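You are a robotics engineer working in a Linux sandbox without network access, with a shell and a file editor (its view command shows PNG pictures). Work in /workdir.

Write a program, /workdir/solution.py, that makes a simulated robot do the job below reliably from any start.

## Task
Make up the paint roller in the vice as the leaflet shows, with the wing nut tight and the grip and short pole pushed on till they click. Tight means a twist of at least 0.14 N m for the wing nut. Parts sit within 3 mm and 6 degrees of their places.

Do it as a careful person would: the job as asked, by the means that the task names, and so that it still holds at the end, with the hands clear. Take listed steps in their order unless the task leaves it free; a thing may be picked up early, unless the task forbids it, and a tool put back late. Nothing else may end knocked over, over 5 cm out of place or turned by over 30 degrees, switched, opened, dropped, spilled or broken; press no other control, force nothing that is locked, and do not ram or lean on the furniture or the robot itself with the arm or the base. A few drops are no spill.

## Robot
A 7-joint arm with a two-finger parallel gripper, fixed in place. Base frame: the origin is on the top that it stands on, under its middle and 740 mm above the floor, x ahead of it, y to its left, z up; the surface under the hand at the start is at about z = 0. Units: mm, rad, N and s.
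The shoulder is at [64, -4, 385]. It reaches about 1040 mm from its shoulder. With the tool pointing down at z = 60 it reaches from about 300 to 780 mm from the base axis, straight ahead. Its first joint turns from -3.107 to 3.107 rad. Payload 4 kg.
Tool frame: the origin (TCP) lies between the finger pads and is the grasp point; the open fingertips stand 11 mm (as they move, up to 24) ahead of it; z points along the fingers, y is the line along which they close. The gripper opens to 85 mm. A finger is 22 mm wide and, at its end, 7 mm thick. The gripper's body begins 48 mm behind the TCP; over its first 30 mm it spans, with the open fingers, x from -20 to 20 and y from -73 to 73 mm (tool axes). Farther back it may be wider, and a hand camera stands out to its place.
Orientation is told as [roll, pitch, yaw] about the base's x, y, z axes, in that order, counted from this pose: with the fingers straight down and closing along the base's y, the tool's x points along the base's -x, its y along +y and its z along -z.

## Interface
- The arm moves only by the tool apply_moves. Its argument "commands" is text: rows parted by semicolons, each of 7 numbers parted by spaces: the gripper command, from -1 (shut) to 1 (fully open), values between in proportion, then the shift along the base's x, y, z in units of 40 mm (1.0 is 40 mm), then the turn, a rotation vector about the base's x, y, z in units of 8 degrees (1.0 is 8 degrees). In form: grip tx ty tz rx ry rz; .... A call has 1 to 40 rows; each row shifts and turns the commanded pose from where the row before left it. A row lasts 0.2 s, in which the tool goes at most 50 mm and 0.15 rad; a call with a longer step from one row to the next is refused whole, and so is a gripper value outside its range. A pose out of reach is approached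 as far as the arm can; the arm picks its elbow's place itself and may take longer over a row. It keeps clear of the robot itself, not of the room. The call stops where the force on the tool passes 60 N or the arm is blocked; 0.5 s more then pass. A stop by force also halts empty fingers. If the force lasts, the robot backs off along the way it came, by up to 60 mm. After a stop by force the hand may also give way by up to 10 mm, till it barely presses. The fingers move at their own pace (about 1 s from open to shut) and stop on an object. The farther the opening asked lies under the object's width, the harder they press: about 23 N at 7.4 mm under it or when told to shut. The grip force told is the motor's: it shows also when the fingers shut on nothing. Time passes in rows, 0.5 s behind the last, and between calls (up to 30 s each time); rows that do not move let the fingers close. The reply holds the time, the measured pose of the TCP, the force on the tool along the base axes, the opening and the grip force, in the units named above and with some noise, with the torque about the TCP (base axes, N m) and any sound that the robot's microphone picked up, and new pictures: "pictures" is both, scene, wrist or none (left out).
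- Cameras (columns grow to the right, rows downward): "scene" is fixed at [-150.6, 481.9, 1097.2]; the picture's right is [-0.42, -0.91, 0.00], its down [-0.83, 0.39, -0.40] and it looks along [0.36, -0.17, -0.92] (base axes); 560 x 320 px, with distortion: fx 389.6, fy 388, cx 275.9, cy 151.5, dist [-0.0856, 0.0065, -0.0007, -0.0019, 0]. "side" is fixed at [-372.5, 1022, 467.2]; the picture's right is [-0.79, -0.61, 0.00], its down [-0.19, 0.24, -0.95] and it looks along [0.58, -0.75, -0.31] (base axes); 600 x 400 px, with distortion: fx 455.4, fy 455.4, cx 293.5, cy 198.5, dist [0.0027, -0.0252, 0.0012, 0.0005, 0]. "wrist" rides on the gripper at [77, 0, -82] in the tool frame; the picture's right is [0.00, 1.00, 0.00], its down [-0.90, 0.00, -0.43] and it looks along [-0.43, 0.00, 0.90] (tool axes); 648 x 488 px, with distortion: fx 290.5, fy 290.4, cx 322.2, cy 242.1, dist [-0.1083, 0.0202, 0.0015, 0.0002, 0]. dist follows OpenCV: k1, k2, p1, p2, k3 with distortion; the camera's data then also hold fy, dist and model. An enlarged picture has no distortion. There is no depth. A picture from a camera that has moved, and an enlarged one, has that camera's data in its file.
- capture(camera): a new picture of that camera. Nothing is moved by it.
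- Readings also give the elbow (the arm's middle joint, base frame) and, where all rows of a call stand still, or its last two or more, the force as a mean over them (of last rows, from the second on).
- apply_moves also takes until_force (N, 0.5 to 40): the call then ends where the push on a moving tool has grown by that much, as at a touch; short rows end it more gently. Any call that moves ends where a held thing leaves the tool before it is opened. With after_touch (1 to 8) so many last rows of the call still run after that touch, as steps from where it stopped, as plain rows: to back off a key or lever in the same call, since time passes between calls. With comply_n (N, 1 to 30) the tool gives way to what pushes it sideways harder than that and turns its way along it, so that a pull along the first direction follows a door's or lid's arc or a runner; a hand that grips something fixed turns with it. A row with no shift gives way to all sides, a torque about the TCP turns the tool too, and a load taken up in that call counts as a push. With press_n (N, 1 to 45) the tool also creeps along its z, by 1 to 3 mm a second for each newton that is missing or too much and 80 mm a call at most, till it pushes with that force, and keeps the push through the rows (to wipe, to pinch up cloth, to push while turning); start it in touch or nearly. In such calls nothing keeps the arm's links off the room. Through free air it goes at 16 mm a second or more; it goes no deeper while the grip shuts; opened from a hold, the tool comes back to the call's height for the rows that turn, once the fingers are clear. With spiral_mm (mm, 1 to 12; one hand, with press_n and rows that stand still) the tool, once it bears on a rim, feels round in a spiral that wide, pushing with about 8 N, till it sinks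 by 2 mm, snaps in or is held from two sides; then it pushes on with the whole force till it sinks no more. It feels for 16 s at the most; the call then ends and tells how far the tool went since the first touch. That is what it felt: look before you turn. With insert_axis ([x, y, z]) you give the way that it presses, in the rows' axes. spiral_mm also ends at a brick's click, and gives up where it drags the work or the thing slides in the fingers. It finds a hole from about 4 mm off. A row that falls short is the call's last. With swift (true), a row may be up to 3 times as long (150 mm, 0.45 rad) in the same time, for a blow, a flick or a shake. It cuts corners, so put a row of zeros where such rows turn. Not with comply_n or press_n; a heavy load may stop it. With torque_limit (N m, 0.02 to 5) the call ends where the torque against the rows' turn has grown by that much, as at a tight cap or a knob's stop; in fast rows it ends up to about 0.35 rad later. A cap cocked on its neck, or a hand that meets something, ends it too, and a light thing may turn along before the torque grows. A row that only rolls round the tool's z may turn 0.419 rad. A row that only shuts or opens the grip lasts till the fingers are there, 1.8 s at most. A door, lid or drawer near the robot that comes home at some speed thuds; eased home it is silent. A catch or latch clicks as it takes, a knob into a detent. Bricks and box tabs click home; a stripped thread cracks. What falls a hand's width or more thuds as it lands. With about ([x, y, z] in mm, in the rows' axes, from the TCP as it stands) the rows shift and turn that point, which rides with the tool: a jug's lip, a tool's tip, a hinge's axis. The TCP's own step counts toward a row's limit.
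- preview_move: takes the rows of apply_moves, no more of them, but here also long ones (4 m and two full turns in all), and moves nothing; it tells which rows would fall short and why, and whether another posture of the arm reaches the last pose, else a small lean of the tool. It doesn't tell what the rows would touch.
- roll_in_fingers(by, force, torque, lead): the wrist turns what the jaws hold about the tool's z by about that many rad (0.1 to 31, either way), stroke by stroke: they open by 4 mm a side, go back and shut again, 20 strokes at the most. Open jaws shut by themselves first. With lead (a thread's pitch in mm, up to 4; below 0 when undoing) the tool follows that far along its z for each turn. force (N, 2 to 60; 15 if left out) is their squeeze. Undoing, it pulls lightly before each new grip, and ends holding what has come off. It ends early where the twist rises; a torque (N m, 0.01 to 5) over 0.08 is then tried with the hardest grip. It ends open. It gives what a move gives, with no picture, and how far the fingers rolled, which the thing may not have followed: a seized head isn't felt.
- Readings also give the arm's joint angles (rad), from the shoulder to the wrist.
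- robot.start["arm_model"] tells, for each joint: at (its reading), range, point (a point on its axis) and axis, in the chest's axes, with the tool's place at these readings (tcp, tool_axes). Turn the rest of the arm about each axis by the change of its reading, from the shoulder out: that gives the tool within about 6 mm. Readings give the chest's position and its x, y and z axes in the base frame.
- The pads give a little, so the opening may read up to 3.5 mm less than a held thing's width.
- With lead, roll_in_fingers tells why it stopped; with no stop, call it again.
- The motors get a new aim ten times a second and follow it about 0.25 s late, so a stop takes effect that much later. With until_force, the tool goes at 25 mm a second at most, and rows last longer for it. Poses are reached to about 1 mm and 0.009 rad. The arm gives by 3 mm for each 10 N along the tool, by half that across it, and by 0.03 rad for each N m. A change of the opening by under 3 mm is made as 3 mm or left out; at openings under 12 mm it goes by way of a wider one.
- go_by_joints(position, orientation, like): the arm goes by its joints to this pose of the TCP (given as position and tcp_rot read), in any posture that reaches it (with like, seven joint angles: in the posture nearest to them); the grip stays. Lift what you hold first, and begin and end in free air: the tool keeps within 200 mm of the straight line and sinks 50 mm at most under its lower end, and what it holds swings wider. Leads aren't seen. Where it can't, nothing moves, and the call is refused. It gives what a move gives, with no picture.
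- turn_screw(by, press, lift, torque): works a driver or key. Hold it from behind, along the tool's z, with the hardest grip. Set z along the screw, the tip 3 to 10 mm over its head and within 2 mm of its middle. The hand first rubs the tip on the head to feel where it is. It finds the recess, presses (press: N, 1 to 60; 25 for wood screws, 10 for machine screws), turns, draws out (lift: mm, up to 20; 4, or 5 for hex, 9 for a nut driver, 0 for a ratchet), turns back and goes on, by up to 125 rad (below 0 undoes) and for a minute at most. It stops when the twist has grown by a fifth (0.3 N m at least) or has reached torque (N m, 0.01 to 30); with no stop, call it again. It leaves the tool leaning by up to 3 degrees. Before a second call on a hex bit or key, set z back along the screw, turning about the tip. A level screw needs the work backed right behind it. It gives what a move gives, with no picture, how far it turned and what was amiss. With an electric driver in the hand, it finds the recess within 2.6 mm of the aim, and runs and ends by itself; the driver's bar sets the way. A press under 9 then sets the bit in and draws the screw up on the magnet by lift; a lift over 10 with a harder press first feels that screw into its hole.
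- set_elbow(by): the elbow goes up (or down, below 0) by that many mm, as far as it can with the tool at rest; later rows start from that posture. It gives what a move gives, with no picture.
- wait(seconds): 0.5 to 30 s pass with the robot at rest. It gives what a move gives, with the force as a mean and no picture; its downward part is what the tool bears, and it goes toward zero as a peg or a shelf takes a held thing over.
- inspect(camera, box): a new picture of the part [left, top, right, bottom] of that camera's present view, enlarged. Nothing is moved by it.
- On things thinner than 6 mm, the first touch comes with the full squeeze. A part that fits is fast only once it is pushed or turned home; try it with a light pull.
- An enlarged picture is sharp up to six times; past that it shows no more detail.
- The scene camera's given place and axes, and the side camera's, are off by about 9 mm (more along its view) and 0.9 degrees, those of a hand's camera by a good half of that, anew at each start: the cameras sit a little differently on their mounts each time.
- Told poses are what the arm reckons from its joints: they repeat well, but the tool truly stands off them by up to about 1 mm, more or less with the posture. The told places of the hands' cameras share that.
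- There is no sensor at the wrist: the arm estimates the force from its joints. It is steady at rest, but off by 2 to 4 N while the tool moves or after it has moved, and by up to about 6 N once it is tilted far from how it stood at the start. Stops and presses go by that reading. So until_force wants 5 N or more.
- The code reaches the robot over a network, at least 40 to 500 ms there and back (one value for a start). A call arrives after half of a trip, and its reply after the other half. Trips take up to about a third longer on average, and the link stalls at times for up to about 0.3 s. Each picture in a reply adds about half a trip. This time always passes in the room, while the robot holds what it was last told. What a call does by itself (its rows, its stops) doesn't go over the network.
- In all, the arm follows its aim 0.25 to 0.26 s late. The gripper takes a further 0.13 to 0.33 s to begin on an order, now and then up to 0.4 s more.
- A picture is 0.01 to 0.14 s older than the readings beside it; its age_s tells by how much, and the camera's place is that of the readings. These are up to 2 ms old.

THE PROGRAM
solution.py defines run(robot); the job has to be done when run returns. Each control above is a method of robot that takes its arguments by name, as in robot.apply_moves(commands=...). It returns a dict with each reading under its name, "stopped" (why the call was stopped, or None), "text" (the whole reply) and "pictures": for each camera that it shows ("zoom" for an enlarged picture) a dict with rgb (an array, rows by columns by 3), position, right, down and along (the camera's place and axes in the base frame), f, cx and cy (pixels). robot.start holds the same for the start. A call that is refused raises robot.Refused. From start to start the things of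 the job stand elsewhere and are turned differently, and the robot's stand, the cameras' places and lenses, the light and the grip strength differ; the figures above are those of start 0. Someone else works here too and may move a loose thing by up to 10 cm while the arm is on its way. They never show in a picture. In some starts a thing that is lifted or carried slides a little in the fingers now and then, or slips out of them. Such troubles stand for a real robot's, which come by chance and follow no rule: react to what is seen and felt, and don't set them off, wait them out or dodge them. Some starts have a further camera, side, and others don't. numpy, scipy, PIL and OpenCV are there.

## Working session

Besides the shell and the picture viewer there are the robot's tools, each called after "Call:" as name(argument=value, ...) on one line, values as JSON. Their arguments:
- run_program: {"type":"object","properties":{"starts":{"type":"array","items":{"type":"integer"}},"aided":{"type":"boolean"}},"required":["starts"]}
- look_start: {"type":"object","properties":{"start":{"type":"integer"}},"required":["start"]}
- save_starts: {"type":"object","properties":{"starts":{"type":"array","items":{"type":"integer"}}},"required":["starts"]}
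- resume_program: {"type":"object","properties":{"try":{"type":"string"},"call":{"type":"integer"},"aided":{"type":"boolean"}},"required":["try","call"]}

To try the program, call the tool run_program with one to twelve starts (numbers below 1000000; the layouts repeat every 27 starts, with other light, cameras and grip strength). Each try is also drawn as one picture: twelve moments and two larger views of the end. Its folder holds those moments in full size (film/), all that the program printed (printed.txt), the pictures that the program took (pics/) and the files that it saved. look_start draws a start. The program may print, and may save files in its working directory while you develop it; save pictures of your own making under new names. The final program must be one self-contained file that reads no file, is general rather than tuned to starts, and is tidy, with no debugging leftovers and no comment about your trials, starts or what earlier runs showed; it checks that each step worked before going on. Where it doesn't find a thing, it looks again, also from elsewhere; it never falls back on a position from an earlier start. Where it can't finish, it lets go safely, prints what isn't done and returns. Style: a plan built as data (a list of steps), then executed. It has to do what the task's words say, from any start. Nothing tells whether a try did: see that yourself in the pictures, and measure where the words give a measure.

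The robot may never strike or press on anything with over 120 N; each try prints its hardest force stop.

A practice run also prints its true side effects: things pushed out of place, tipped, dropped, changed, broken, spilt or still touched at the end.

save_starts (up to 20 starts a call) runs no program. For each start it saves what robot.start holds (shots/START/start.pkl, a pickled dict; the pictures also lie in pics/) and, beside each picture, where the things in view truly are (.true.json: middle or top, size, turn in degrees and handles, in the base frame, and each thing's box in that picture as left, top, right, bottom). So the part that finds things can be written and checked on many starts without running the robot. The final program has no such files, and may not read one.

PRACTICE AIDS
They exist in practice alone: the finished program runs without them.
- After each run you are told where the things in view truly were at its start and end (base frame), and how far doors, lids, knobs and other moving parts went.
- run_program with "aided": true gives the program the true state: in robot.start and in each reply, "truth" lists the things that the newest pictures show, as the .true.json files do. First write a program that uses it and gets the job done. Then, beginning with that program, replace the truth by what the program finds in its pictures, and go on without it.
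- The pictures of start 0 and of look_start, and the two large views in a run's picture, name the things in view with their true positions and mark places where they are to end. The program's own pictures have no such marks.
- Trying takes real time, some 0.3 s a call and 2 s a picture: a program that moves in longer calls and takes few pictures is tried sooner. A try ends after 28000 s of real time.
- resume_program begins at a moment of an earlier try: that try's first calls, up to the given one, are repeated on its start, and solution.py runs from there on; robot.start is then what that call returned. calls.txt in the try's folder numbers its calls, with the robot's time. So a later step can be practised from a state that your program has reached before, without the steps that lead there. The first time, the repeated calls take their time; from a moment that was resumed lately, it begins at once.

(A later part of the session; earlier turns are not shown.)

```bash
cd /workdir; cp -r src dev/src_040; python3 dev/build.py final; wc solution.py; grep -n "note(\|show(\|traceback\|truth\|open(" solution.py; cat src/a_head.py src/c_shapes.py
```

```text
  1962  12440 101963 solution.py
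"""Make up the paint roller that is clamped in the vice.

Order of the leaflet: spacer, lower hub, sleeve, upper hub, wing nut, grip, pole.
Units are mm, rad and N. A frame is a 4 x 4 pose, in the robot's base unless said otherwise.
"""
import itertools
from dataclasses import dataclass, replace

import cv2
import numpy as np
from scipy.optimize import least_squares
from scipy.sparse.csgraph import dijkstra
from scipy.spatial.transform import Rotation

X, Y, UP = np.eye(3)
TOOL_DOWN = np.diag([-1.0, 1.0, -1.0])
inverse = np.linalg.inv


class Failed(Exception):
    """A step did not work."""


# ---------------------------------------------------------------- geometry

def vec(*values):
    return np.array(values, float)


def length(v):
    return np.linalg.norm(v, axis=-1)


def unit(v):
    return v / np.maximum(length(v), 1e-9)[..., None]


def heading(angle):
    """Level unit vector at this angle from the base's x."""
    return vec(np.cos(angle), np.sin(angle), 0)


def bearing(v):
    return np.arctan2(v[1], v[0])


def around(count):
    return np.arange(count) * 2 * np.pi / count


def ring(radius, count):
    """No shift, and so many level shifts of this length."""
    return [0 * X] + [radius * heading(angle) for angle in around(count)]


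def wrap(angle):
    return (angle + np.pi) % (2 * np.pi) - np.pi


def turn(rotation_vector):
    return Rotation.from_rotvec(np.array(rotation_vector, float)).as_matrix()


def turn_between(start, end):
    return Rotation.from_matrix(end @ np.swapaxes(start, -1, -2)).as_rotvec()


def axes_from(z, x):
    """Axes (columns) with this z and an x as near to the given one as can be."""
    z = unit(z)
    x = unit(x - z * np.dot(x, z))
    return np.stack([x, np.cross(z, x), z], -1)


def frame_at(position=(0, 0, 0), axes=np.eye(3)):
    frame = np.zeros(np.broadcast_shapes(np.shape(position)[:-1], axes.shape[:-2]) + (4, 4))
    frame[..., :3, :3], frame[..., :3, 3], frame[..., 3, 3] = axes, position, 1
    return frame


def shifted(frame, shift):
    return frame_at(frame[..., :3, 3] + shift, frame[..., :3, :3])


def spun(frame, angle):
    """The frame turned about its own z."""
    return frame @ frame_at(axes=turn(np.multiply.outer(angle, UP)))


def out_of(frame, points):
    """Points given in a frame (or in each of a stack of frames), in the frame's parent."""
    origin = frame[:3, 3] if frame.ndim == 2 else frame[..., None, :3, 3]
    return np.asarray(points, float) @ np.swapaxes(frame[..., :3, :3], -1, -2) + origin


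def into(frame, points):
    return (points - frame[:3, 3]) @ frame[:3, :3]


def between(start, end, step, angle):
    """Frames on the straight way from start to end, so far apart at most; start is left out."""
    shift, twist = end[:3, 3] - start[:3, 3], turn_between(start[:3, :3], end[:3, :3])
    count = max(1, int(np.ceil(max(length(shift) / step, length(twist) / angle))))
    share = np.arange(1, count + 1)[:, None] / count
    return frame_at(start[:3, 3] + share * shift, turn(share * twist) @ start[:3, :3])


def along_lines(starts, ends, step):
    """Evenly spread points on line segments, and the segments' directions there."""
    counts = np.ceil(length(ends - starts) / step).astype(int)
    which = np.repeat(np.arange(len(counts)), counts)
    share = (np.arange(len(which)) - (np.cumsum(counts) - counts)[which] + 0.5) / counts[which]
    runs = (ends - starts)[which]
    return starts[which] + share[:, None] * runs, unit(runs)


# ---------------------------------------------------------------- shapes

def polygon_distance(corners, points):
    """Distance of points in a plane from a polygon; below 0 inside it."""
    sides = np.roll(corners, -1, 0) - corners
    du, dv = points[:, :1] - corners[:, 0], points[:, 1:] - corners[:, 1]
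    share = np.clip((du * sides[:, 0] + dv * sides[:, 1]) / (sides ** 2).sum(1), 0, 1)
    distance = np.hypot(du - share * sides[:, 0], dv - share * sides[:, 1]).min(1)
    crossed = ((dv < 0) != (dv < sides[:, 1])) & (sides[:, 1] * (dv * sides[:, 0] - du * sides[:, 1]) > 0)
    return np.where(crossed.sum(1) % 2, -distance, distance)


class Turned:
    """A round solid about the z of its frame; the outline is a closed list of (radius, height)."""

    def __init__(self, outline, frame=np.eye(4)):
        self.outline, self.frame = np.array(outline, float), frame
        radii, heights = self.outline.T
        self.section = np.stack([np.where(radii > 0, radii, -1000), heights], 1)
        self.low, self.high = vec(-radii.max(), -radii.max(), heights.min()), vec(radii.max(), radii.max(), heights.max())

    def distance(self, points):
        return polygon_distance(self.section, np.stack([length(points[:, :2]), points[:, 2]], 1))

    def edges(self, eye, step):
        """Points and directions on the sharp rims, and on the flanks as outlined from the eye."""
        sides = unit(np.roll(self.outline, -1, 0) - self.outline)
        bends = (sides * np.roll(sides, 1, 0)).sum(1)
        for (radius, height), end, (dr, dz), bend in zip(self.outline, np.roll(self.outline, -1, 0), sides, bends):
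            if radius > 0 and bend < 0.9:
                angles = around(int(2 * np.pi * radius / step) + 4)
                rim = np.stack([np.cos(angles), np.sin(angles), 0 * angles], 1)
                yield radius * rim + height * UP, np.cross(UP, rim)
            graze = dz * radius + dr * (eye[2] - height)
            if radius > 0 and abs(graze) < abs(dz) * length(eye[:2]):
                angle = np.arccos(graze / (dz * length(eye[:2])))
                out = np.array([heading(bearing(eye) + angle), heading(bearing(eye) - angle)])
                yield along_lines(radius * out + height * UP, end[0] * out + end[1] * UP, step)


class Slab:
    """A polygon in the xy plane of its frame, drawn out from z = low to z = high."""

    def __init__(self, outline, low, high, frame=np.eye(4)):
        self.outline, self.frame = np.array(outline, float), frame
        self.low, self.high = vec(*self.outline.min(0), low), vec(*self.outline.max(0), high)

    def distance(self, points):
        gaps = np.stack([polygon_distance(self.outline, points[:, :2]),
                         np.maximum(self.low[2] - points[:, 2], points[:, 2] - self.high[2])], 1)
        return length(np.maximum(gaps, 0)) + np.minimum(gaps.max(1), 0)

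    def edges(self, eye, step):
        low, high = (np.insert(self.outline, 2, z, 1) for z in (self.low[2], self.high[2]))
        yield along_lines(np.r_[low, high, low], np.r_[np.roll(low, 1, 0), np.roll(high, 1, 0), high], step)


def box(xs, ys, zs):
    return Slab([(xs[0], ys[0]), (xs[1], ys[0]), (xs[1], ys[1]), (xs[0], ys[1])], *zs)


def rod(start, end, radius):
    run = vec(*end) - start
    return Turned([(0, 0), (radius, 0), (radius, length(run)), (0, length(run))],
                  frame_at(start, axes_from(run, vec(3, 2, 1))))


@dataclass(frozen=True, eq=False)
class Body:
    """Solids that belong together, at a place."""
    solids: tuple
    step: float = 10.0      # the spacing of points on their edges
    frame: np.ndarray = None
    trim: float = 0.0       # how much smaller they are taken to be
    crisp: float = 1.0      # how well their edges show in pictures

    def at(self, frame):
        return replace(self, frame=frame)

    @property
    def middle(self):
        """The middle of its first solid."""
        solid = self.solids[0]
        return out_of(self.frame @ solid.frame, (solid.low + solid.high) / 2)

    def distance(self, points, within):
        """Distance of points (n x 3) from the body; exact where it is less than within."""
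        nearest = np.full(len(points), np.inf)
        if not len(points):
            return nearest
        low, high = points.min(0), points.max(0)
        for solid in self.solids:
            frame = self.frame @ solid.frame
            middle, half = into(frame, (low + high) / 2), (high - low) / 2 @ np.abs(frame[:3, :3]) + within
            if (middle + half < solid.low).any() or (middle - half > solid.high).any():
                continue
            local = into(frame, points)
            out = np.maximum(solid.low - local, local - solid.high)
            near = np.maximum(np.maximum(out[:, 0], out[:, 1]), out[:, 2]) < within
            if near.any():
                nearest[near] = np.minimum(nearest[near], solid.distance(local[near]))
        return nearest + self.trim

    def edges(self, eye):
        points, directions = [], []
        for solid in self.solids:
            frame = self.frame @ solid.frame
            for local, along in solid.edges(into(frame, eye), self.step):
                points.append(out_of(frame, local))
                directions.append(along @ frame[:3, :3].T)
        return np.concatenate(points), np.concatenate(directions)


def hidden(eye, points, bodies, caution=0.0):
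    """Which points the bodies hide from the eye, or come within this angle of hiding."""
    steps = 0.8 * 1.27 ** np.arange(26)
    samples = (points[:, None] + unit(eye - points)[:, None] * steps[:, None]).reshape(-1, 3)
    nearest = np.min([body.distance(samples, caution * steps[-1]) for body in bodies], 0).reshape(-1, len(steps))
    return ((nearest < caution * steps - 0.15) & (steps < length(eye - points)[:, None])).any(1)


def balls_in(low, high, margin):
    """Balls (x, y, z, radius) that fill a box, and its corners, all grown by the margin."""
    low, high = np.minimum(low, high), np.maximum(low, high)
    radius = (high - low).min() / 2
    spans = [np.linspace(a + radius, b - radius, 1 + int(np.ceil((b - a - 2 * radius) / (1.5 * radius) - 0.01)))
             for a, b in zip(low, high)]
    return ([(*centre, radius + margin) for centre in itertools.product(*spans)]
            + [(*corner, margin) for corner in itertools.product(*zip(low, high))])


def fingertip(opening):
    """How far the fingertips stand ahead of the TCP."""
    return np.interp(opening, [20, 36, 46, 54, 68, 85], [24, 23.5, 22, 20.6, 17.5, 11])


def hand_balls(opening):
    """The gripper and its camera as balls in the tool's frame."""
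    tip, half, wide = fingertip(opening), opening / 2, 57 + opening * 0.19
    balls = [(0, 0, z, 46) for z in (-95, -120, -145, -170)]
    for low, high, margin in (((70, -13, -106), (96, 13, -80), 4), ((30, -45, -157), (73, 45, -137), 4),
                              ((30, -15, -137), (85, 15, -106), 4), ((-54, -19, -115), (-30, 19, -79), 4),
                              ((-20, -wide, -85), (20, wide, -48), 2)):
        balls += balls_in(low, high, margin)
    for side in (1, -1):
        balls += balls_in((-11, side * half, tip - 37), (11, side * (half + 7), tip), 0)
        balls += [(x, side * half, tip - back, 0) for x, back in
                  ((0, 0), (-5.5, 0), (5.5, 0), *itertools.product((-11, 11), (6, 12, 18)))]
        balls += balls_in((-11, side * (half + 2), tip - 40), (11, side * (half + 17), tip - 17), 0)
        balls += balls_in((-18, side * half * 0.8, -52), (18, side * (half + wide + 17) / 2, tip - 42), 1)
    return np.array(balls)
```

```bash
cd /workdir; cat src/g_top.py; python3 -m pyflakes solution.py 2>&1 | head; awk 'length>125' solution.py
```

```text
# ---------------------------------------------------------------- the bench top, as several pictures show it

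class Plan:
    """A square grid on a level above the top."""

    def __init__(self, middle, half, cell, height):
        self.cell, self.corner = cell, vec(middle[0] - half, middle[1] - half, height)
        cells = np.arange(int(2 * half / cell))
        self.points = self.place(np.stack(np.meshgrid(cells, cells), -1))

    def place(self, cells):
        return self.corner + np.insert(np.asarray(cells, float), 2, 0, -1) * self.cell

    def lay(self, view, image, bodies):
        """An image of the view laid on the grid, and the cells that it shows from above, with no body near behind."""
        coarse = self.points[2::5, 2::5]
        coarse = coarse + (coarse - view.eye) * min(self.corner[2], 60) / (view.eye[2] - self.corner[2])
        shown = view.shows(coarse.reshape(-1, 3), bodies, 0.12).reshape(coarse.shape[:2])
        shown &= unit(view.eye - coarse)[..., 2] > 0.6
        shown = cv2.resize(shown.astype(np.float32), self.points.shape[:2]) > 0.99
        return view.sample(image, view.project(self.points)), shown


def off_wood(tones, shown):
    """How far the colour of each cell is from that of most cells."""
    return length(tones[..., 1:] - np.median(tones[shown][:, 1:], 0))


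def grain_matches(views, middle, bodies, reach):
    """Marks in the top that two views show: the views' numbers and the rays, in the cameras' axes."""
    plan, half, layers, matches = Plan(middle, 400, 1.25, 0), 8, [], []
    for view in views:
        tones, shown = plan.lay(view, view.tones, bodies)
        wood = shown & (off_wood(cv2.blur(tones, (9, 9)), shown) < 0.12)
        grain = cv2.GaussianBlur(tones[..., 0], (0, 0), 0.8) - cv2.GaussianBlur(tones[..., 0], (0, 0), 3)
        inner = np.pad(cv2.erode(wood.astype(np.uint8), np.ones((19, 19)))[40:-40, 40:-40], 40)
        layers.append((grain, inner))
    for first, (grain, inner) in enumerate(layers):
        marks = cv2.goodFeaturesToTrack(grain, 70, 0.01, 12, mask=inner, blockSize=7)
        for (x, y), second in itertools.product([] if marks is None else marks[:, 0].astype(int), range(len(views))):
            if second == first or not layers[second][1][y, x]:
                continue
            wide = half + reach
            likeness = cv2.matchTemplate(layers[second][0][y - wide:y + wide + 1, x - wide:x + wide + 1],
                                         grain[y - half:y + half + 1, x - half:x + half + 1], cv2.TM_CCOEFF_NORMED)
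            _, best, _, (column, row) = cv2.minMaxLoc(likeness)
            if best < 0.7 or min(column, row) == 0 or max(column, row) == 2 * reach:
                continue
            peak = likeness[row - 1:row + 2, column - 1:column + 2].astype(float)
            mixed = (peak[0, 0] + peak[2, 2] - peak[0, 2] - peak[2, 0]) / 4
            curve = [[np.diff(peak[1], 2)[0], mixed], [mixed, np.diff(peak[:, 1], 2)[0]]]
            if np.linalg.eigvalsh(curve)[1] < -0.03:
                fine = np.linalg.solve(curve, [peak[1, 0] - peak[1, 2], peak[0, 1] - peak[2, 1]]) / 2
                there = plan.place(vec(x + column, y + row) - reach + fine)
                matches.append((first, second, unit(into(views[first].frame, plan.place((x, y)))),
                                unit(into(views[second].frame, there))))
    if len(matches) < 40:
        raise Failed("the pictures of the top have too little in common")
    return map(np.array, zip(*matches))


def calibrate(views, middle, bodies):
    """How the hand's camera sits on its mount: so that all views agree on the marks in the top."""
    told, scale, values = np.array([view.told for view in views]), vec(1, 1, 1, 2e-3, 2e-3, 2e-3), np.zeros(6)

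    def misses(values):
        mount, slack = values[:6] * scale, values[6:].reshape(-1, 6) * scale * 0.3
        frames = told @ frame_at(mount[:3], turn(mount[3:]))
        frames = frames @ frame_at(slack[:, :3], turn(slack[:, 3:])) if len(slack) else frames
        rays = (frames[first, :3, :3] @ first_rays[..., None])[..., 0]
        marks = frames[first, :3, 3] - rays * frames[first, 2:3, 3] / rays[:, 2:]
        seen = (unit(marks - frames[second, :3, 3])[:, None] @ frames[second, :3, :3])[:, 0]
        return np.r_[500 * (seen - second_rays).ravel(), 0.03 * values[:6], 0.7 * values[6:]]

    for reach, tolerances in ((18, (4.0, 1.0)), (3, (0.4,))):
        first, second, first_rays, second_rays = grain_matches(views, middle, bodies, reach)
        for tolerance in tolerances:
            guess = np.r_[values[:6], np.zeros(6 * len(views) * (tolerance < 1))]
            values = least_squares(misses, guess, loss="cauchy", f_scale=tolerance).x
        for view in views:
            view.remount(values[:6] * scale)
    return values[:6] * scale


class Map:
    """The tones of what lies on the top, relative to its wood, level by level, as most of the views show them.

    usual: an earlier map, and the bodies in it that account for all the parts."""

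    def __init__(self, views, bench, fixtures, usual=None):
        self.views, self.fixtures, self.middle, self.levels = views, fixtures, out_of(bench, (0, -60, 0)), {}
        self.plan, self.usual = self.plan_at(0), usual
        cells = self.plan.points
        self.on_top = TOP.at(bench).distance(cells.reshape(-1, 3), 5).reshape(cells.shape[:2]) < 5
        laid = [self.plan.lay(view, view.tones, fixtures) for view in views]
        self.woods = [np.median(tones[shown & self.on_top], 0) for tones, shown in laid]
        tones, seen = self.merge(0)
        wood = (seen & (length(tones[..., 1:]) < 0.13)).astype(np.float32)
        self.drift = cv2.blur(tones * wood[..., None], (45, 45)) / (cv2.blur(wood, (45, 45))[..., None] + 0.02)

    def plan_at(self, height):
        return Plan(self.middle, 600, 2.0, height)

    def merge(self, height, others=()):
        layers, plan, unseen = [], self.plan_at(height), np.float32(99)
        for view, wood in zip(self.views, self.woods):
            tones, shown = plan.lay(view, view.tones, [*self.fixtures, *others])
            layers.append(np.where((shown & self.on_top)[..., None], tones - wood, unseen))
        layers = np.sort(layers, 0)
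        count = (layers < unseen).sum(0, keepdims=True)
        middle = (np.take_along_axis(layers, (count - 1) // 2, 0) + np.take_along_axis(layers, count // 2, 0))[0] / 2
        return middle * (count[0] > 0), count[0, ..., 0] > 0

    def tones(self, height, known):
        """The tones on about this level, with the known bodies left out."""
        height = 20 * int(height / 20) + 10
        if height not in self.levels:
            tones, seen = self.merge(height)
            self.levels[height] = (tones - self.drift) * seen[..., None]
        return self.levels[height] * self.uncovered(height, known)[..., None]

    def uncovered(self, height, known):
        """The cells where no known body comes near this level."""
        covered = np.zeros(self.on_top.shape, np.uint8)
        for piece in (replace(body, solids=(solid,)) for body in known for solid in body.solids):
            heights = skin(piece)[:, 2]
            if heights.min() - 60 < height < heights.max() + 40:
                cv2.fillConvexPoly(covered, self.shadow(piece, self.plan.corner), 1)
        return cv2.dilate(covered, np.ones((5, 5))) == 0

    def shadow(self, body, corner):
        """The cells of the outline of a body, from above."""
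        cells = (body.edges(body.frame[:3, 3] + 5000 * UP)[0] - corner)[:, :2] / self.plan.cell
        return cv2.convexHull(cells.round().astype(np.int32))

    def likeness(self, part, height, known):
        """How much each cell of a level looks like the part; less where it has always looked so."""
        tones = self.tones(height, known)
        alike = np.max([colour(tones) for colour in part.colours], 0).astype(np.float32)
        if self.usual:
            earlier, bodies = self.usual
            alike -= 0.7 * np.minimum(alike, cv2.dilate(earlier.likeness(part, height, bodies), np.ones((5, 5))))
        return alike

    def guesses(self, part, known):
        """Where and how a part may lie, best first: (match, body)."""
        found, mark = [], part.mark or part.body
        for rest in part.rests:
            points = skin(mark.at(rest))[:, :3]
            reach = length(points[:, :2]).max()
            widest = points[length(points[:, :2]) > reach - 0.2, 2].max()
            alike = self.likeness(part, widest, known)
            taller = self.likeness(part, widest + 40, known) * (points[:, 2].max() < 23)
            half = int(reach / self.plan.cell) + 8
            for frame in part.lies(rest, 2 * max(8, int(reach / 4))):
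                inside = np.zeros((2 * half + 1,) * 2, np.float32)
                cv2.fillConvexPoly(inside, self.shadow(mark.at(frame), vec(-1, -1, 0) * half * self.plan.cell), 1)
                border = cv2.dilate(inside, np.ones((13, 13))) - cv2.dilate(inside, np.ones((3, 3)))
                match = (cv2.filter2D(alike - 0.4 * taller, -1, inside / inside.sum())
                         - cv2.filter2D(alike, -1, border / border.sum()))
                for _ in range(8):
                    _, best, _, cell = cv2.minMaxLoc(match)
                    found.append((best, part.body.at(shifted(frame, self.plan.place(cell)))))
                    cv2.circle(match, cell, half, 0, -1)
        return sorted(found, key=lambda guess: -guess[0])

    def clutter(self, known):
        """Whatever else stands on the top, as blocks to keep clear of."""
        tones, seen = self.merge(10, known)
        tints = (tones - self.drift)[..., 1:]
        taken = seen & self.uncovered(10, known) & ((length(tints) > 0.22) | (tints.sum(-1) < -0.17))
        taken = cv2.morphologyEx(taken.astype(np.uint8), cv2.MORPH_OPEN, np.ones((5, 5)))
        taken = cv2.morphologyEx(cv2.dilate(taken, np.ones((11, 11))), cv2.MORPH_CLOSE, np.ones((15, 15)))
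        outlines = cv2.findContours(taken, cv2.RETR_EXTERNAL, cv2.CHAIN_APPROX_SIMPLE)[0]
        corners = [self.plan.place(cv2.approxPolyDP(outline, 1.5, True)[:, 0]) for outline in outlines]
        return Body(tuple(Slab(outline[:, :2], 0, 70) for outline in corners), frame=np.eye(4))
python3.13: No module named pyflakes
```

Call:
run_program(starts=[14,15,16,17,18,19,20,21,22,23,24,25], aided=false)

```text
start 14: the program ran to its end; ended at 1688 s after 814 calls; force stops 0; side effects: none; picture: runs/040_start14/film.png
truly, at the start (base frame, mm): spacer bush middle [716.0, 74.0, 5.0], turned 12.0 degrees; roller hub middle [537.0, -28.0, 14.0], turned 167.0 degrees; fleece sleeve middle [339.0, 221.0, 75.0], turned -92.0 degrees; roller hub middle [588.0, 259.0, 14.0], turned 45.0 degrees; wing nut middle [599.0, 144.0, 7.0], turned 84.0 degrees; roller grip middle [289.0, 5.0, 30.0], turned 138.0 degrees; short click pole middle [326.0, -248.0, 30.0], turned 135.0 degrees
truly, at the end (base frame, mm): spacer bush middle [503.0, 63.0, 60.0], turned -53.0 degrees; roller hub middle [503.0, 64.0, 79.0], turned 87.0 degrees; fleece sleeve middle [503.0, 64.0, 148.0], turned 114.0 degrees; roller hub middle [502.0, 64.0, 217.0], turned 51.0 degrees; wing nut middle [502.0, 64.0, 243.0], turned 164.0 degrees; roller grip middle [381.0, -57.0, 148.0], turned -45.0 degrees; short click pole middle [235.0, -204.0, 148.0], turned 134.0 degrees
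truly, parts that move: right window turns from 0 (shut) to 40 (open) degrees: 0 at the start, 0 to 0 on the way, 0 at the end
Trouble, trying to put the lower hub on the axle: the lower hub is no longer where it was seen.
The roller is made up.

start 15: the program ran to its end; ended at 1483 s after 685 calls; force stops 0; side effects: none; picture: runs/040_start15/film.png
truly, at the start (base frame, mm): spacer bush middle [282.0, -302.0, 5.0], turned -108.0 degrees; roller hub middle [433.0, -87.0, 14.0], turned 31.0 degrees; fleece sleeve middle [556.0, -167.0, 75.0], turned -39.0 degrees; roller hub middle [504.0, -356.0, 14.0], turned -36.0 degrees; wing nut middle [381.0, -158.0, 7.0], turned 90.0 degrees; roller grip middle [208.0, -151.0, 30.0], turned 93.0 degrees; short click pole middle [55.0, -356.0, 30.0], turned 90.0 degrees
truly, at the end (base frame, mm): roller hub middle [401.0, -260.0, 79.0], turned -48.0 degrees; fleece sleeve middle [401.0, -261.0, 148.0], turned -160.0 degrees; roller hub middle [400.0, -260.0, 217.0], turned -1.0 degrees; wing nut middle [400.0, -260.0, 243.0], turned -45.0 degrees; roller grip middle [229.0, -260.0, 148.0], turned -90.0 degrees; short click pole middle [22.0, -260.0, 148.0], turned 90.0 degrees
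The roller is made up.

start 16: the program ran to its end; ended at 1403 s after 654 calls; force stops 0; side effects: none; picture: runs/040_start16/film.png
truly, at the start (base frame, mm): spacer bush middle [212.0, 621.0, 5.0], turned 64.0 degrees; roller hub middle [86.0, 518.0, 14.0], turned -146.0 degrees; fleece sleeve middle [161.0, 688.0, 75.0], turned -94.0 degrees; roller hub middle [256.0, 701.0, 14.0], turned 68.0 degrees; wing nut middle [359.0, 464.0, 7.0], turned -2.0 degrees; roller grip middle [151.0, 308.0, 30.0], turned -177.0 degrees; short click pole middle [356.0, 155.0, 30.0], turned -180.0 degrees; leaflet middle [511.0, 384.0, 133.0], turned -88.0 degrees
truly, at the end (base frame, mm): roller hub middle [260.0, 500.0, 79.0], turned 64.0 degrees; fleece sleeve middle [261.0, 500.0, 148.0], turned 96.0 degrees; roller hub middle [260.0, 501.0, 217.0], turned -111.0 degrees; wing nut middle [260.0, 500.0, 243.0], turned -150.0 degrees; roller grip middle [260.0, 329.0, 148.0], turned 179.0 degrees; short click pole middle [260.0, 122.0, 148.0], turned 179.0 degrees; leaflet middle [511.0, 384.0, 133.0], turned -88.0 degrees
truly, parts that move: right window turns from 0 (shut) to 40 (open) degrees: 0 at the start, 0 to 0 on the way, 0 at the end
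The roller is made up.

start 17: the program ran to its end; ended at 10 s after 30 calls; force stops 0; side effects: none; picture: runs/040_start17/film.png
truly, at the start (base frame, mm): spacer bush middle [112.0, 641.0, 5.0], turned -170.0 degrees; roller hub middle [185.0, 417.0, 14.0], turned 75.0 degrees; fleece sleeve middle [161.0, 560.0, 75.0], turned -62.0 degrees; roller hub middle [436.0, 700.0, 14.0], turned 127.0 degrees; wing nut middle [384.0, 380.0, 7.0], turned -30.0 degrees; roller grip middle [201.0, 308.0, 30.0], turned -177.0 degrees; short click pole middle [406.0, 155.0, 30.0], turned -180.0 degrees
truly, at the end (base frame, mm): spacer bush middle [112.0, 641.0, 5.0], turned -170.0 degrees; roller hub middle [185.0, 417.0, 14.0], turned 75.0 degrees; fleece sleeve middle [161.0, 560.0, 75.0], turned -62.0 degrees; roller hub middle [436.0, 700.0, 14.0], turned 127.0 degrees; wing nut middle [384.0, 380.0, 7.0], turned -30.0 degrees; roller grip middle [201.0, 308.0, 30.0], turned -177.0 degrees; short click pole middle [406.0, 155.0, 30.0], turned -180.0 degrees
Trouble, trying to find the vice: the robot refused a move: it found no way there; nothing moved.
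Trouble, trying to find the vice: the robot refused a move: it found no way there; nothing moved.
Trouble, trying to find the vice: the robot refused a move: it found no way there; nothing moved.
Trouble, trying to let go and take the hand clear: the robot refused a move: it found no way there; nothing moved.
Trouble, trying to let go and take the hand clear: the robot refused a move: it found no way there; nothing moved.
Trouble, trying to let go and take the hand clear: the robot refused a move: it found no way there; nothing moved.
Not done: find the vice; find the parts; measure the roller's wire; put the spacer on the axle; put the lower hub on the axle; put the sleeve on the lower hub; put the upper hub in the sleeve; put the wing nut on the axle; tighten the wing nut; push the grip on till it clicks; push the pole in till it clicks; let go and take the hand clear.

start 18: the program ran to its end; ended at 1420 s after 663 calls; force stops 0; side effects: none; picture: runs/040_start18/film.png
truly, at the start (base frame, mm): 
truly, at the end (base frame, mm): spacer bush middle [63.0, 432.0, 60.0], turned -123.0 degrees; roller hub middle [63.0, 431.0, 79.0], turned -91.0 degrees; fleece sleeve middle [63.0, 431.0, 148.0], turned -104.0 degrees; roller hub middle [63.0, 431.0, 217.0], turned -144.0 degrees; wing nut middle [64.0, 431.0, 243.0], turned -135.0 degrees; roller grip middle [184.0, 552.0, 148.0], turned -46.0 degrees; short click pole middle [331.0, 699.0, 148.0], turned -46.0 degrees
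The roller is made up.

start 19: the program ran to its end; ended at 1600 s after 704 calls; force stops 0; side effects: none; picture: runs/040_start19/film.png
truly, at the start (base frame, mm): spacer bush middle [650.0, 55.0, 5.0], turned 16.0 degrees; roller hub middle [679.0, 134.0, 14.0], turned -125.0 degrees; fleece sleeve middle [577.0, 357.0, 75.0], turned 123.0 degrees; roller hub middle [584.0, 248.0, 14.0], turned 52.0 degrees; wing nut middle [518.0, 177.0, 7.0], turned -101.0 degrees; roller grip middle [359.0, 76.0, 30.0], turned 138.0 degrees; short click pole middle [397.0, -177.0, 30.0], turned 135.0 degrees; leaflet middle [652.0, -142.0, 133.0], turned -134.0 degrees
truly, at the end (base frame, mm): spacer bush middle [573.0, 135.0, 60.0], turned 68.0 degrees; roller hub middle [573.0, 135.0, 79.0], turned -77.0 degrees; fleece sleeve middle [574.0, 135.0, 148.0], turned -167.0 degrees; roller hub middle [573.0, 135.0, 217.0], turned 103.0 degrees; wing nut middle [573.0, 134.0, 243.0], turned 61.0 degrees; roller grip middle [452.0, 14.0, 148.0], turned 134.0 degrees; short click pole middle [306.0, -133.0, 148.0], turned 134.0 degrees; leaflet middle [652.0, -142.0, 133.0], turned -134.0 degrees
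truly, parts that move: right window turns from 0 (shut) to 40 (open) degrees: 0 at the start, 0 to 0 on the way, 0 at the end
The roller is made up.

start 20: the program ran to its end; ended at 1474 s after 687 calls; force stops 0; side effects: none; picture: runs/040_start20/film.png
truly, at the start (base frame, mm): spacer bush middle [367.0, 172.0, 5.0], turned -47.0 degrees; roller hub middle [344.0, 106.0, 14.0], turned 104.0 degrees; fleece sleeve middle [238.0, 262.0, 75.0], turned -84.0 degrees; roller hub middle [169.0, 171.0, 14.0], turned 164.0 degrees; wing nut middle [605.0, 79.0, 7.0], turned 50.0 degrees; roller grip middle [542.0, 151.0, 30.0], turned -87.0 degrees; short click pole middle [695.0, 356.0, 30.0], turned -90.0 degrees
truly, at the end (base frame, mm): spacer bush middle [350.0, 261.0, 60.0], turned 125.0 degrees; roller hub middle [350.0, 260.0, 79.0], turned -61.0 degrees; fleece sleeve middle [350.0, 260.0, 148.0], turned -30.0 degrees; roller hub middle [350.0, 260.0, 217.0], turned -122.0 degrees; wing nut middle [350.0, 260.0, 243.0], turned -165.0 degrees; roller grip middle [521.0, 260.0, 148.0], turned -92.0 degrees; short click pole middle [728.0, 260.0, 148.0], turned -91.0 degrees
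The roller is made up.

start 21: the program ran to its end; ended at 1647 s after 755 calls; force stops 0; side effects: none; picture: runs/040_start21/film.png
truly, at the start (base frame, mm): spacer bush middle [196.0, 382.0, 5.0], turned -146.0 degrees; roller hub middle [211.0, 464.0, 14.0], turned -40.0 degrees; fleece sleeve middle [405.0, 372.0, 75.0], turned 34.0 degrees; roller hub middle [332.0, 660.0, 14.0], turned 87.0 degrees; wing nut middle [36.0, 594.0, 7.0], turned 32.0 degrees; roller grip middle [201.0, 258.0, 30.0], turned -177.0 degrees; short click pole middle [406.0, 105.0, 30.0], turned 180.0 degrees; leaflet middle [559.0, 280.0, 133.0], turned -90.0 degrees
truly, at the end (base frame, mm): spacer bush middle [310.0, 450.0, 60.0], turned -105.0 degrees; roller hub middle [310.0, 449.0, 79.0], turned -30.0 degrees; fleece sleeve middle [310.0, 449.0, 148.0], turned 149.0 degrees; roller hub middle [310.0, 449.0, 217.0], turned -178.0 degrees; wing nut middle [310.0, 450.0, 243.0], turned -150.0 degrees; roller grip middle [310.0, 279.0, 148.0], turned 179.0 degrees; short click pole middle [310.0, 72.0, 148.0], turned 179.0 degrees
Trouble, trying to put the spacer on the axle: the fingers did not shut on the spacer.
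The roller is made up.

start 22: the program ran to its end; ended at 1755 s after 743 calls; force stops 0; side effects: none; picture: runs/040_start22/film.png
truly, at the start (base frame, mm): 
truly, at the end (base frame, mm): spacer bush middle [310.0, 501.0, 60.0], turned 37.0 degrees; roller hub middle [310.0, 501.0, 79.0], turned -22.0 degrees; fleece sleeve middle [310.0, 501.0, 148.0], turned 103.0 degrees; roller hub middle [310.0, 501.0, 217.0], turned 168.0 degrees; wing nut middle [310.0, 500.0, 243.0], turned -122.0 degrees; roller grip middle [310.0, 329.0, 148.0], turned 179.0 degrees; short click pole middle [310.0, 122.0, 148.0], turned 180.0 degrees
Trouble, trying to put the spacer on the axle: the spacer is no longer where it was seen.
The roller is made up.

start 23: the program ran to its end; ended at 1472 s after 705 calls; force stops 0; side effects: none; picture: runs/040_start23/film.png
truly, at the start (base frame, mm): spacer bush middle [132.0, 482.0, 5.0], turned 100.0 degrees; roller hub middle [75.0, 653.0, 14.0], turned 0.0 degrees; fleece sleeve middle [480.0, 650.0, 75.0], turned -143.0 degrees; roller hub middle [339.0, 684.0, 14.0], turned 68.0 degrees; wing nut middle [174.0, 545.0, 7.0], turned 31.0 degrees; roller grip middle [151.0, 308.0, 30.0], turned -177.0 degrees; short click pole middle [356.0, 155.0, 30.0], turned -180.0 degrees; leaflet middle [507.0, 370.0, 133.0], turned -88.0 degrees
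truly, at the end (base frame, mm): spacer bush middle [260.0, 501.0, 60.0], turned -160.0 degrees; roller hub middle [260.0, 501.0, 79.0], turned -103.0 degrees; fleece sleeve middle [260.0, 501.0, 148.0], turned 130.0 degrees; roller hub middle [259.0, 501.0, 217.0], turned -22.0 degrees; wing nut middle [260.0, 500.0, 243.0], turned 179.0 degrees; roller grip middle [260.0, 329.0, 148.0], turned 179.0 degrees; short click pole middle [260.0, 122.0, 147.0], turned 179.0 degrees
truly, parts that move: right window turns from 0 (shut) to 40 (open) degrees: 0 at the start, 0 to 0 on the way, 0 at the end
The roller is made up.

start 24: the program ran to its end; ended at 1454 s after 653 calls; force stops 0; side effects: none; picture: runs/040_start24/film.png
truly, at the start (base frame, mm): spacer bush middle [411.0, 591.0, 5.0], turned -81.0 degrees; roller hub middle [168.0, 516.0, 14.0], turned 62.0 degrees; fleece sleeve middle [230.0, 744.0, 75.0], turned 1.0 degrees; roller hub middle [240.0, 630.0, 14.0], turned 55.0 degrees; wing nut middle [402.0, 423.0, 7.0], turned 68.0 degrees; roller grip middle [201.0, 308.0, 30.0], turned -177.0 degrees; short click pole middle [406.0, 155.0, 30.0], turned -180.0 degrees
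truly, at the end (base frame, mm): spacer bush middle [310.0, 500.0, 60.0], turned 168.0 degrees; roller hub middle [310.0, 501.0, 79.0], turned 167.0 degrees; fleece sleeve middle [309.0, 500.0, 148.0], turned -169.0 degrees; roller hub middle [309.0, 500.0, 217.0], turned -150.0 degrees; wing nut middle [310.0, 500.0, 243.0], turned -165.0 degrees; roller grip middle [310.0, 329.0, 148.0], turned 179.0 degrees; short click pole middle [310.0, 122.0, 148.0], turned 179.0 degrees; leaflet middle [557.0, 353.0, 133.0], turned -93.0 degrees
truly, parts that move: right window turns from 0 (shut) to 40 (open) degrees: 0 at the start, 0 to 0 on the way, 0 at the end
The roller is made up.

start 25: the program ran to its end; ended at 1335 s after 638 calls; force stops 0; side effects: none; picture: runs/040_start25/film.png
truly, at the start (base frame, mm): spacer bush middle [91.0, 439.0, 5.0], turned 66.0 degrees; roller hub middle [367.0, 589.0, 14.0], turned 153.0 degrees; fleece sleeve middle [233.0, 324.0, 75.0], turned 115.0 degrees; roller hub middle [146.0, 597.0, 14.0], turned 58.0 degrees; wing nut middle [161.0, 250.0, 7.0], turned 36.0 degrees; roller grip middle [101.0, 308.0, 30.0], turned -177.0 degrees; short click pole middle [306.0, 155.0, 30.0], turned -180.0 degrees; leaflet middle [449.0, 325.0, 133.0], turned -89.0 degrees
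truly, at the end (base frame, mm): spacer bush middle [210.0, 501.0, 60.0], turned 1.0 degrees; roller hub middle [210.0, 500.0, 79.0], turned 123.0 degrees; fleece sleeve middle [211.0, 499.0, 148.0], turned -130.0 degrees; roller hub middle [210.0, 500.0, 217.0], turned 153.0 degrees; wing nut middle [210.0, 500.0, 243.0], turned -90.0 degrees; roller grip middle [210.0, 329.0, 148.0], turned 179.0 degrees; short click pole middle [210.0, 122.0, 148.0], turned 180.0 degrees; leaflet middle [449.0, 325.0, 133.0], turned -89.0 degrees
The roller is made up.
```

View /workdir/runs/040_start17/film.png

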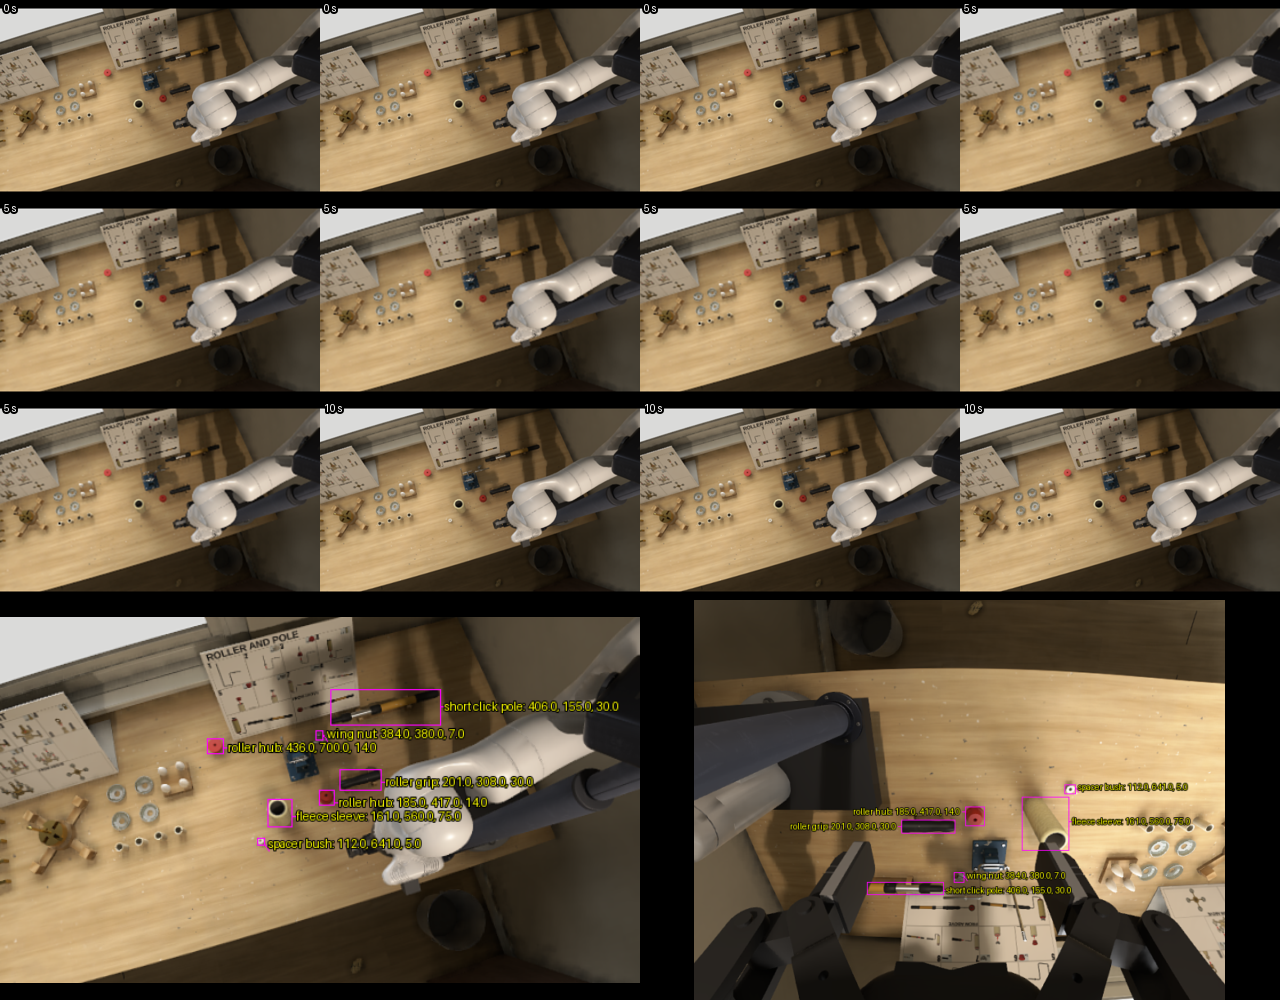

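View /workdir/runs/040_start15/film.png

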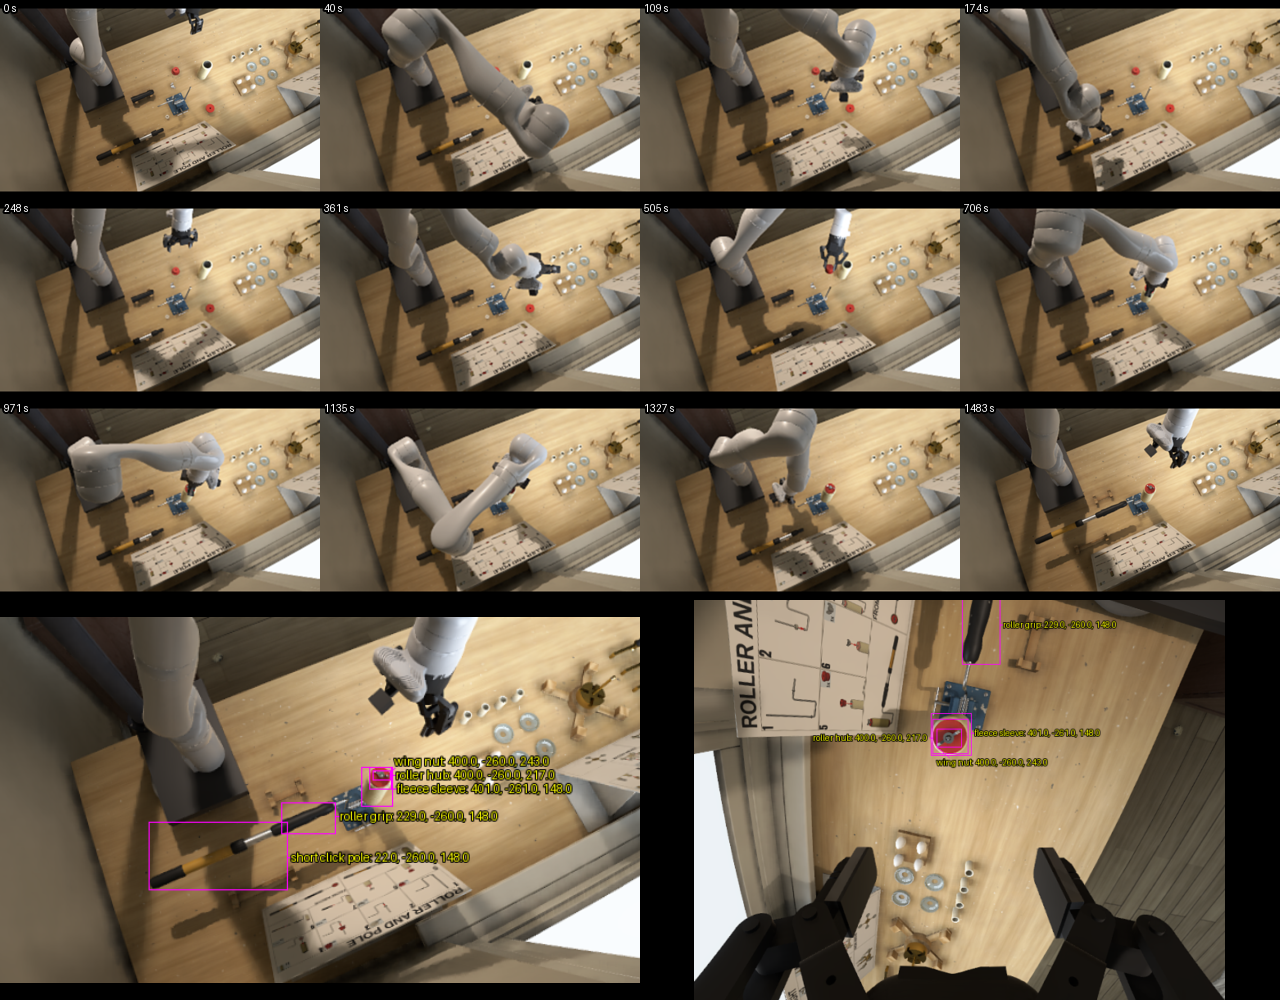

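Call:
save_starts(starts=[17,44,71,98,125,152,179,206])

```text
shots/17: start.pkl, pics/000_scene.true.json, pics/000_wrist.true.json, pics/000_side.true.json
shots/44: start.pkl, pics/000_scene.true.json, pics/000_wrist.true.json, pics/000_side.true.json
shots/71: start.pkl, pics/000_scene.true.json, pics/000_wrist.true.json, pics/000_side.true.json
shots/98: start.pkl, pics/000_scene.true.json, pics/000_wrist.true.json, pics/000_side.true.json
shots/125: start.pkl, pics/000_scene.true.json, pics/000_wrist.true.json, pics/000_side.true.json
shots/152: start.pkl, pics/000_scene.true.json, pics/000_wrist.true.json, pics/000_side.true.json
shots/179: start.pkl, pics/000_scene.true.json, pics/000_wrist.true.json, pics/000_side.true.json
shots/206: start.pkl, pics/000_scene.true.json, pics/000_wrist.true.json, pics/000_side.true.json
```

```bash
cd /workdir; cp solution.py dev/final_040.py; cat runs/040_start17/calls.txt | head -40; cat dev/lib.py
```

```text
1 2.8 s apply_moves
2 3.8 s apply_moves
3 5.3 s apply_moves
4 6.4 s apply_moves
5 7.9 s apply_moves
6 8.9 s apply_moves
import sys,glob,json,pickle,time
src=''.join(open(f).read() for f in sorted(glob.glob('/workdir/src/*.py')))
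exec(compile(src,'all','exec'))
np.set_printoptions(precision=2,suppress=True,linewidth=200)
def load(f):
    d=json.load(open(f[:-4]+'.json')); d['rgb']=cv2.imread(f)[:,:,::-1].copy(); return d
def overlay(v,bodies,others=(),s=1):
    im=cv2.resize(v.rgb[:,:,::-1].copy(),None,fx=s,fy=s,interpolation=cv2.INTER_CUBIC)
    for b in bodies:
        p,d=b.edges(v.eye); sh=v.shows(p,[b,*others])
        for u in (v.project(p[sh])+.5)*s-.5: cv2.circle(im,(int(u[0]*16),int(u[1]*16)),20,(0,255,0),-1,cv2.LINE_AA,4)
    return im
def sheet(ims,n,w,out='/workdir/pics/m.png'):
    h=int(w*ims[0].shape[0]/ims[0].shape[1]); ims=[cv2.resize(i,(w,h),interpolation=cv2.INTER_AREA) for i in ims]
    while len(ims)%n: ims.append(ims[0]*0)
    cv2.imwrite(out,np.vstack([np.hstack(ims[i:i+n]) for i in range(0,len(ims),n)]))
def views_of(f):
    d=pickle.load(open(f,'rb')); out=[]
    for v in d['views']:
        T=v['told']; K=v['lens']
        out.append(View(dict(rgb=v['rgb'],position=T[:3,3],right=T[:3,0],down=T[:3,1],along=T[:3,2],f=K[0,0],fy=K[1,1],cx=K[0,2],cy=K[1,2],dist=v['dist']),hand=v['hand']))
    return d,out
SURV={int(f.split('start')[1].split('/')[0]):f for f in sorted(glob.glob('/workdir/runs/*/survey.pkl'))}
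```

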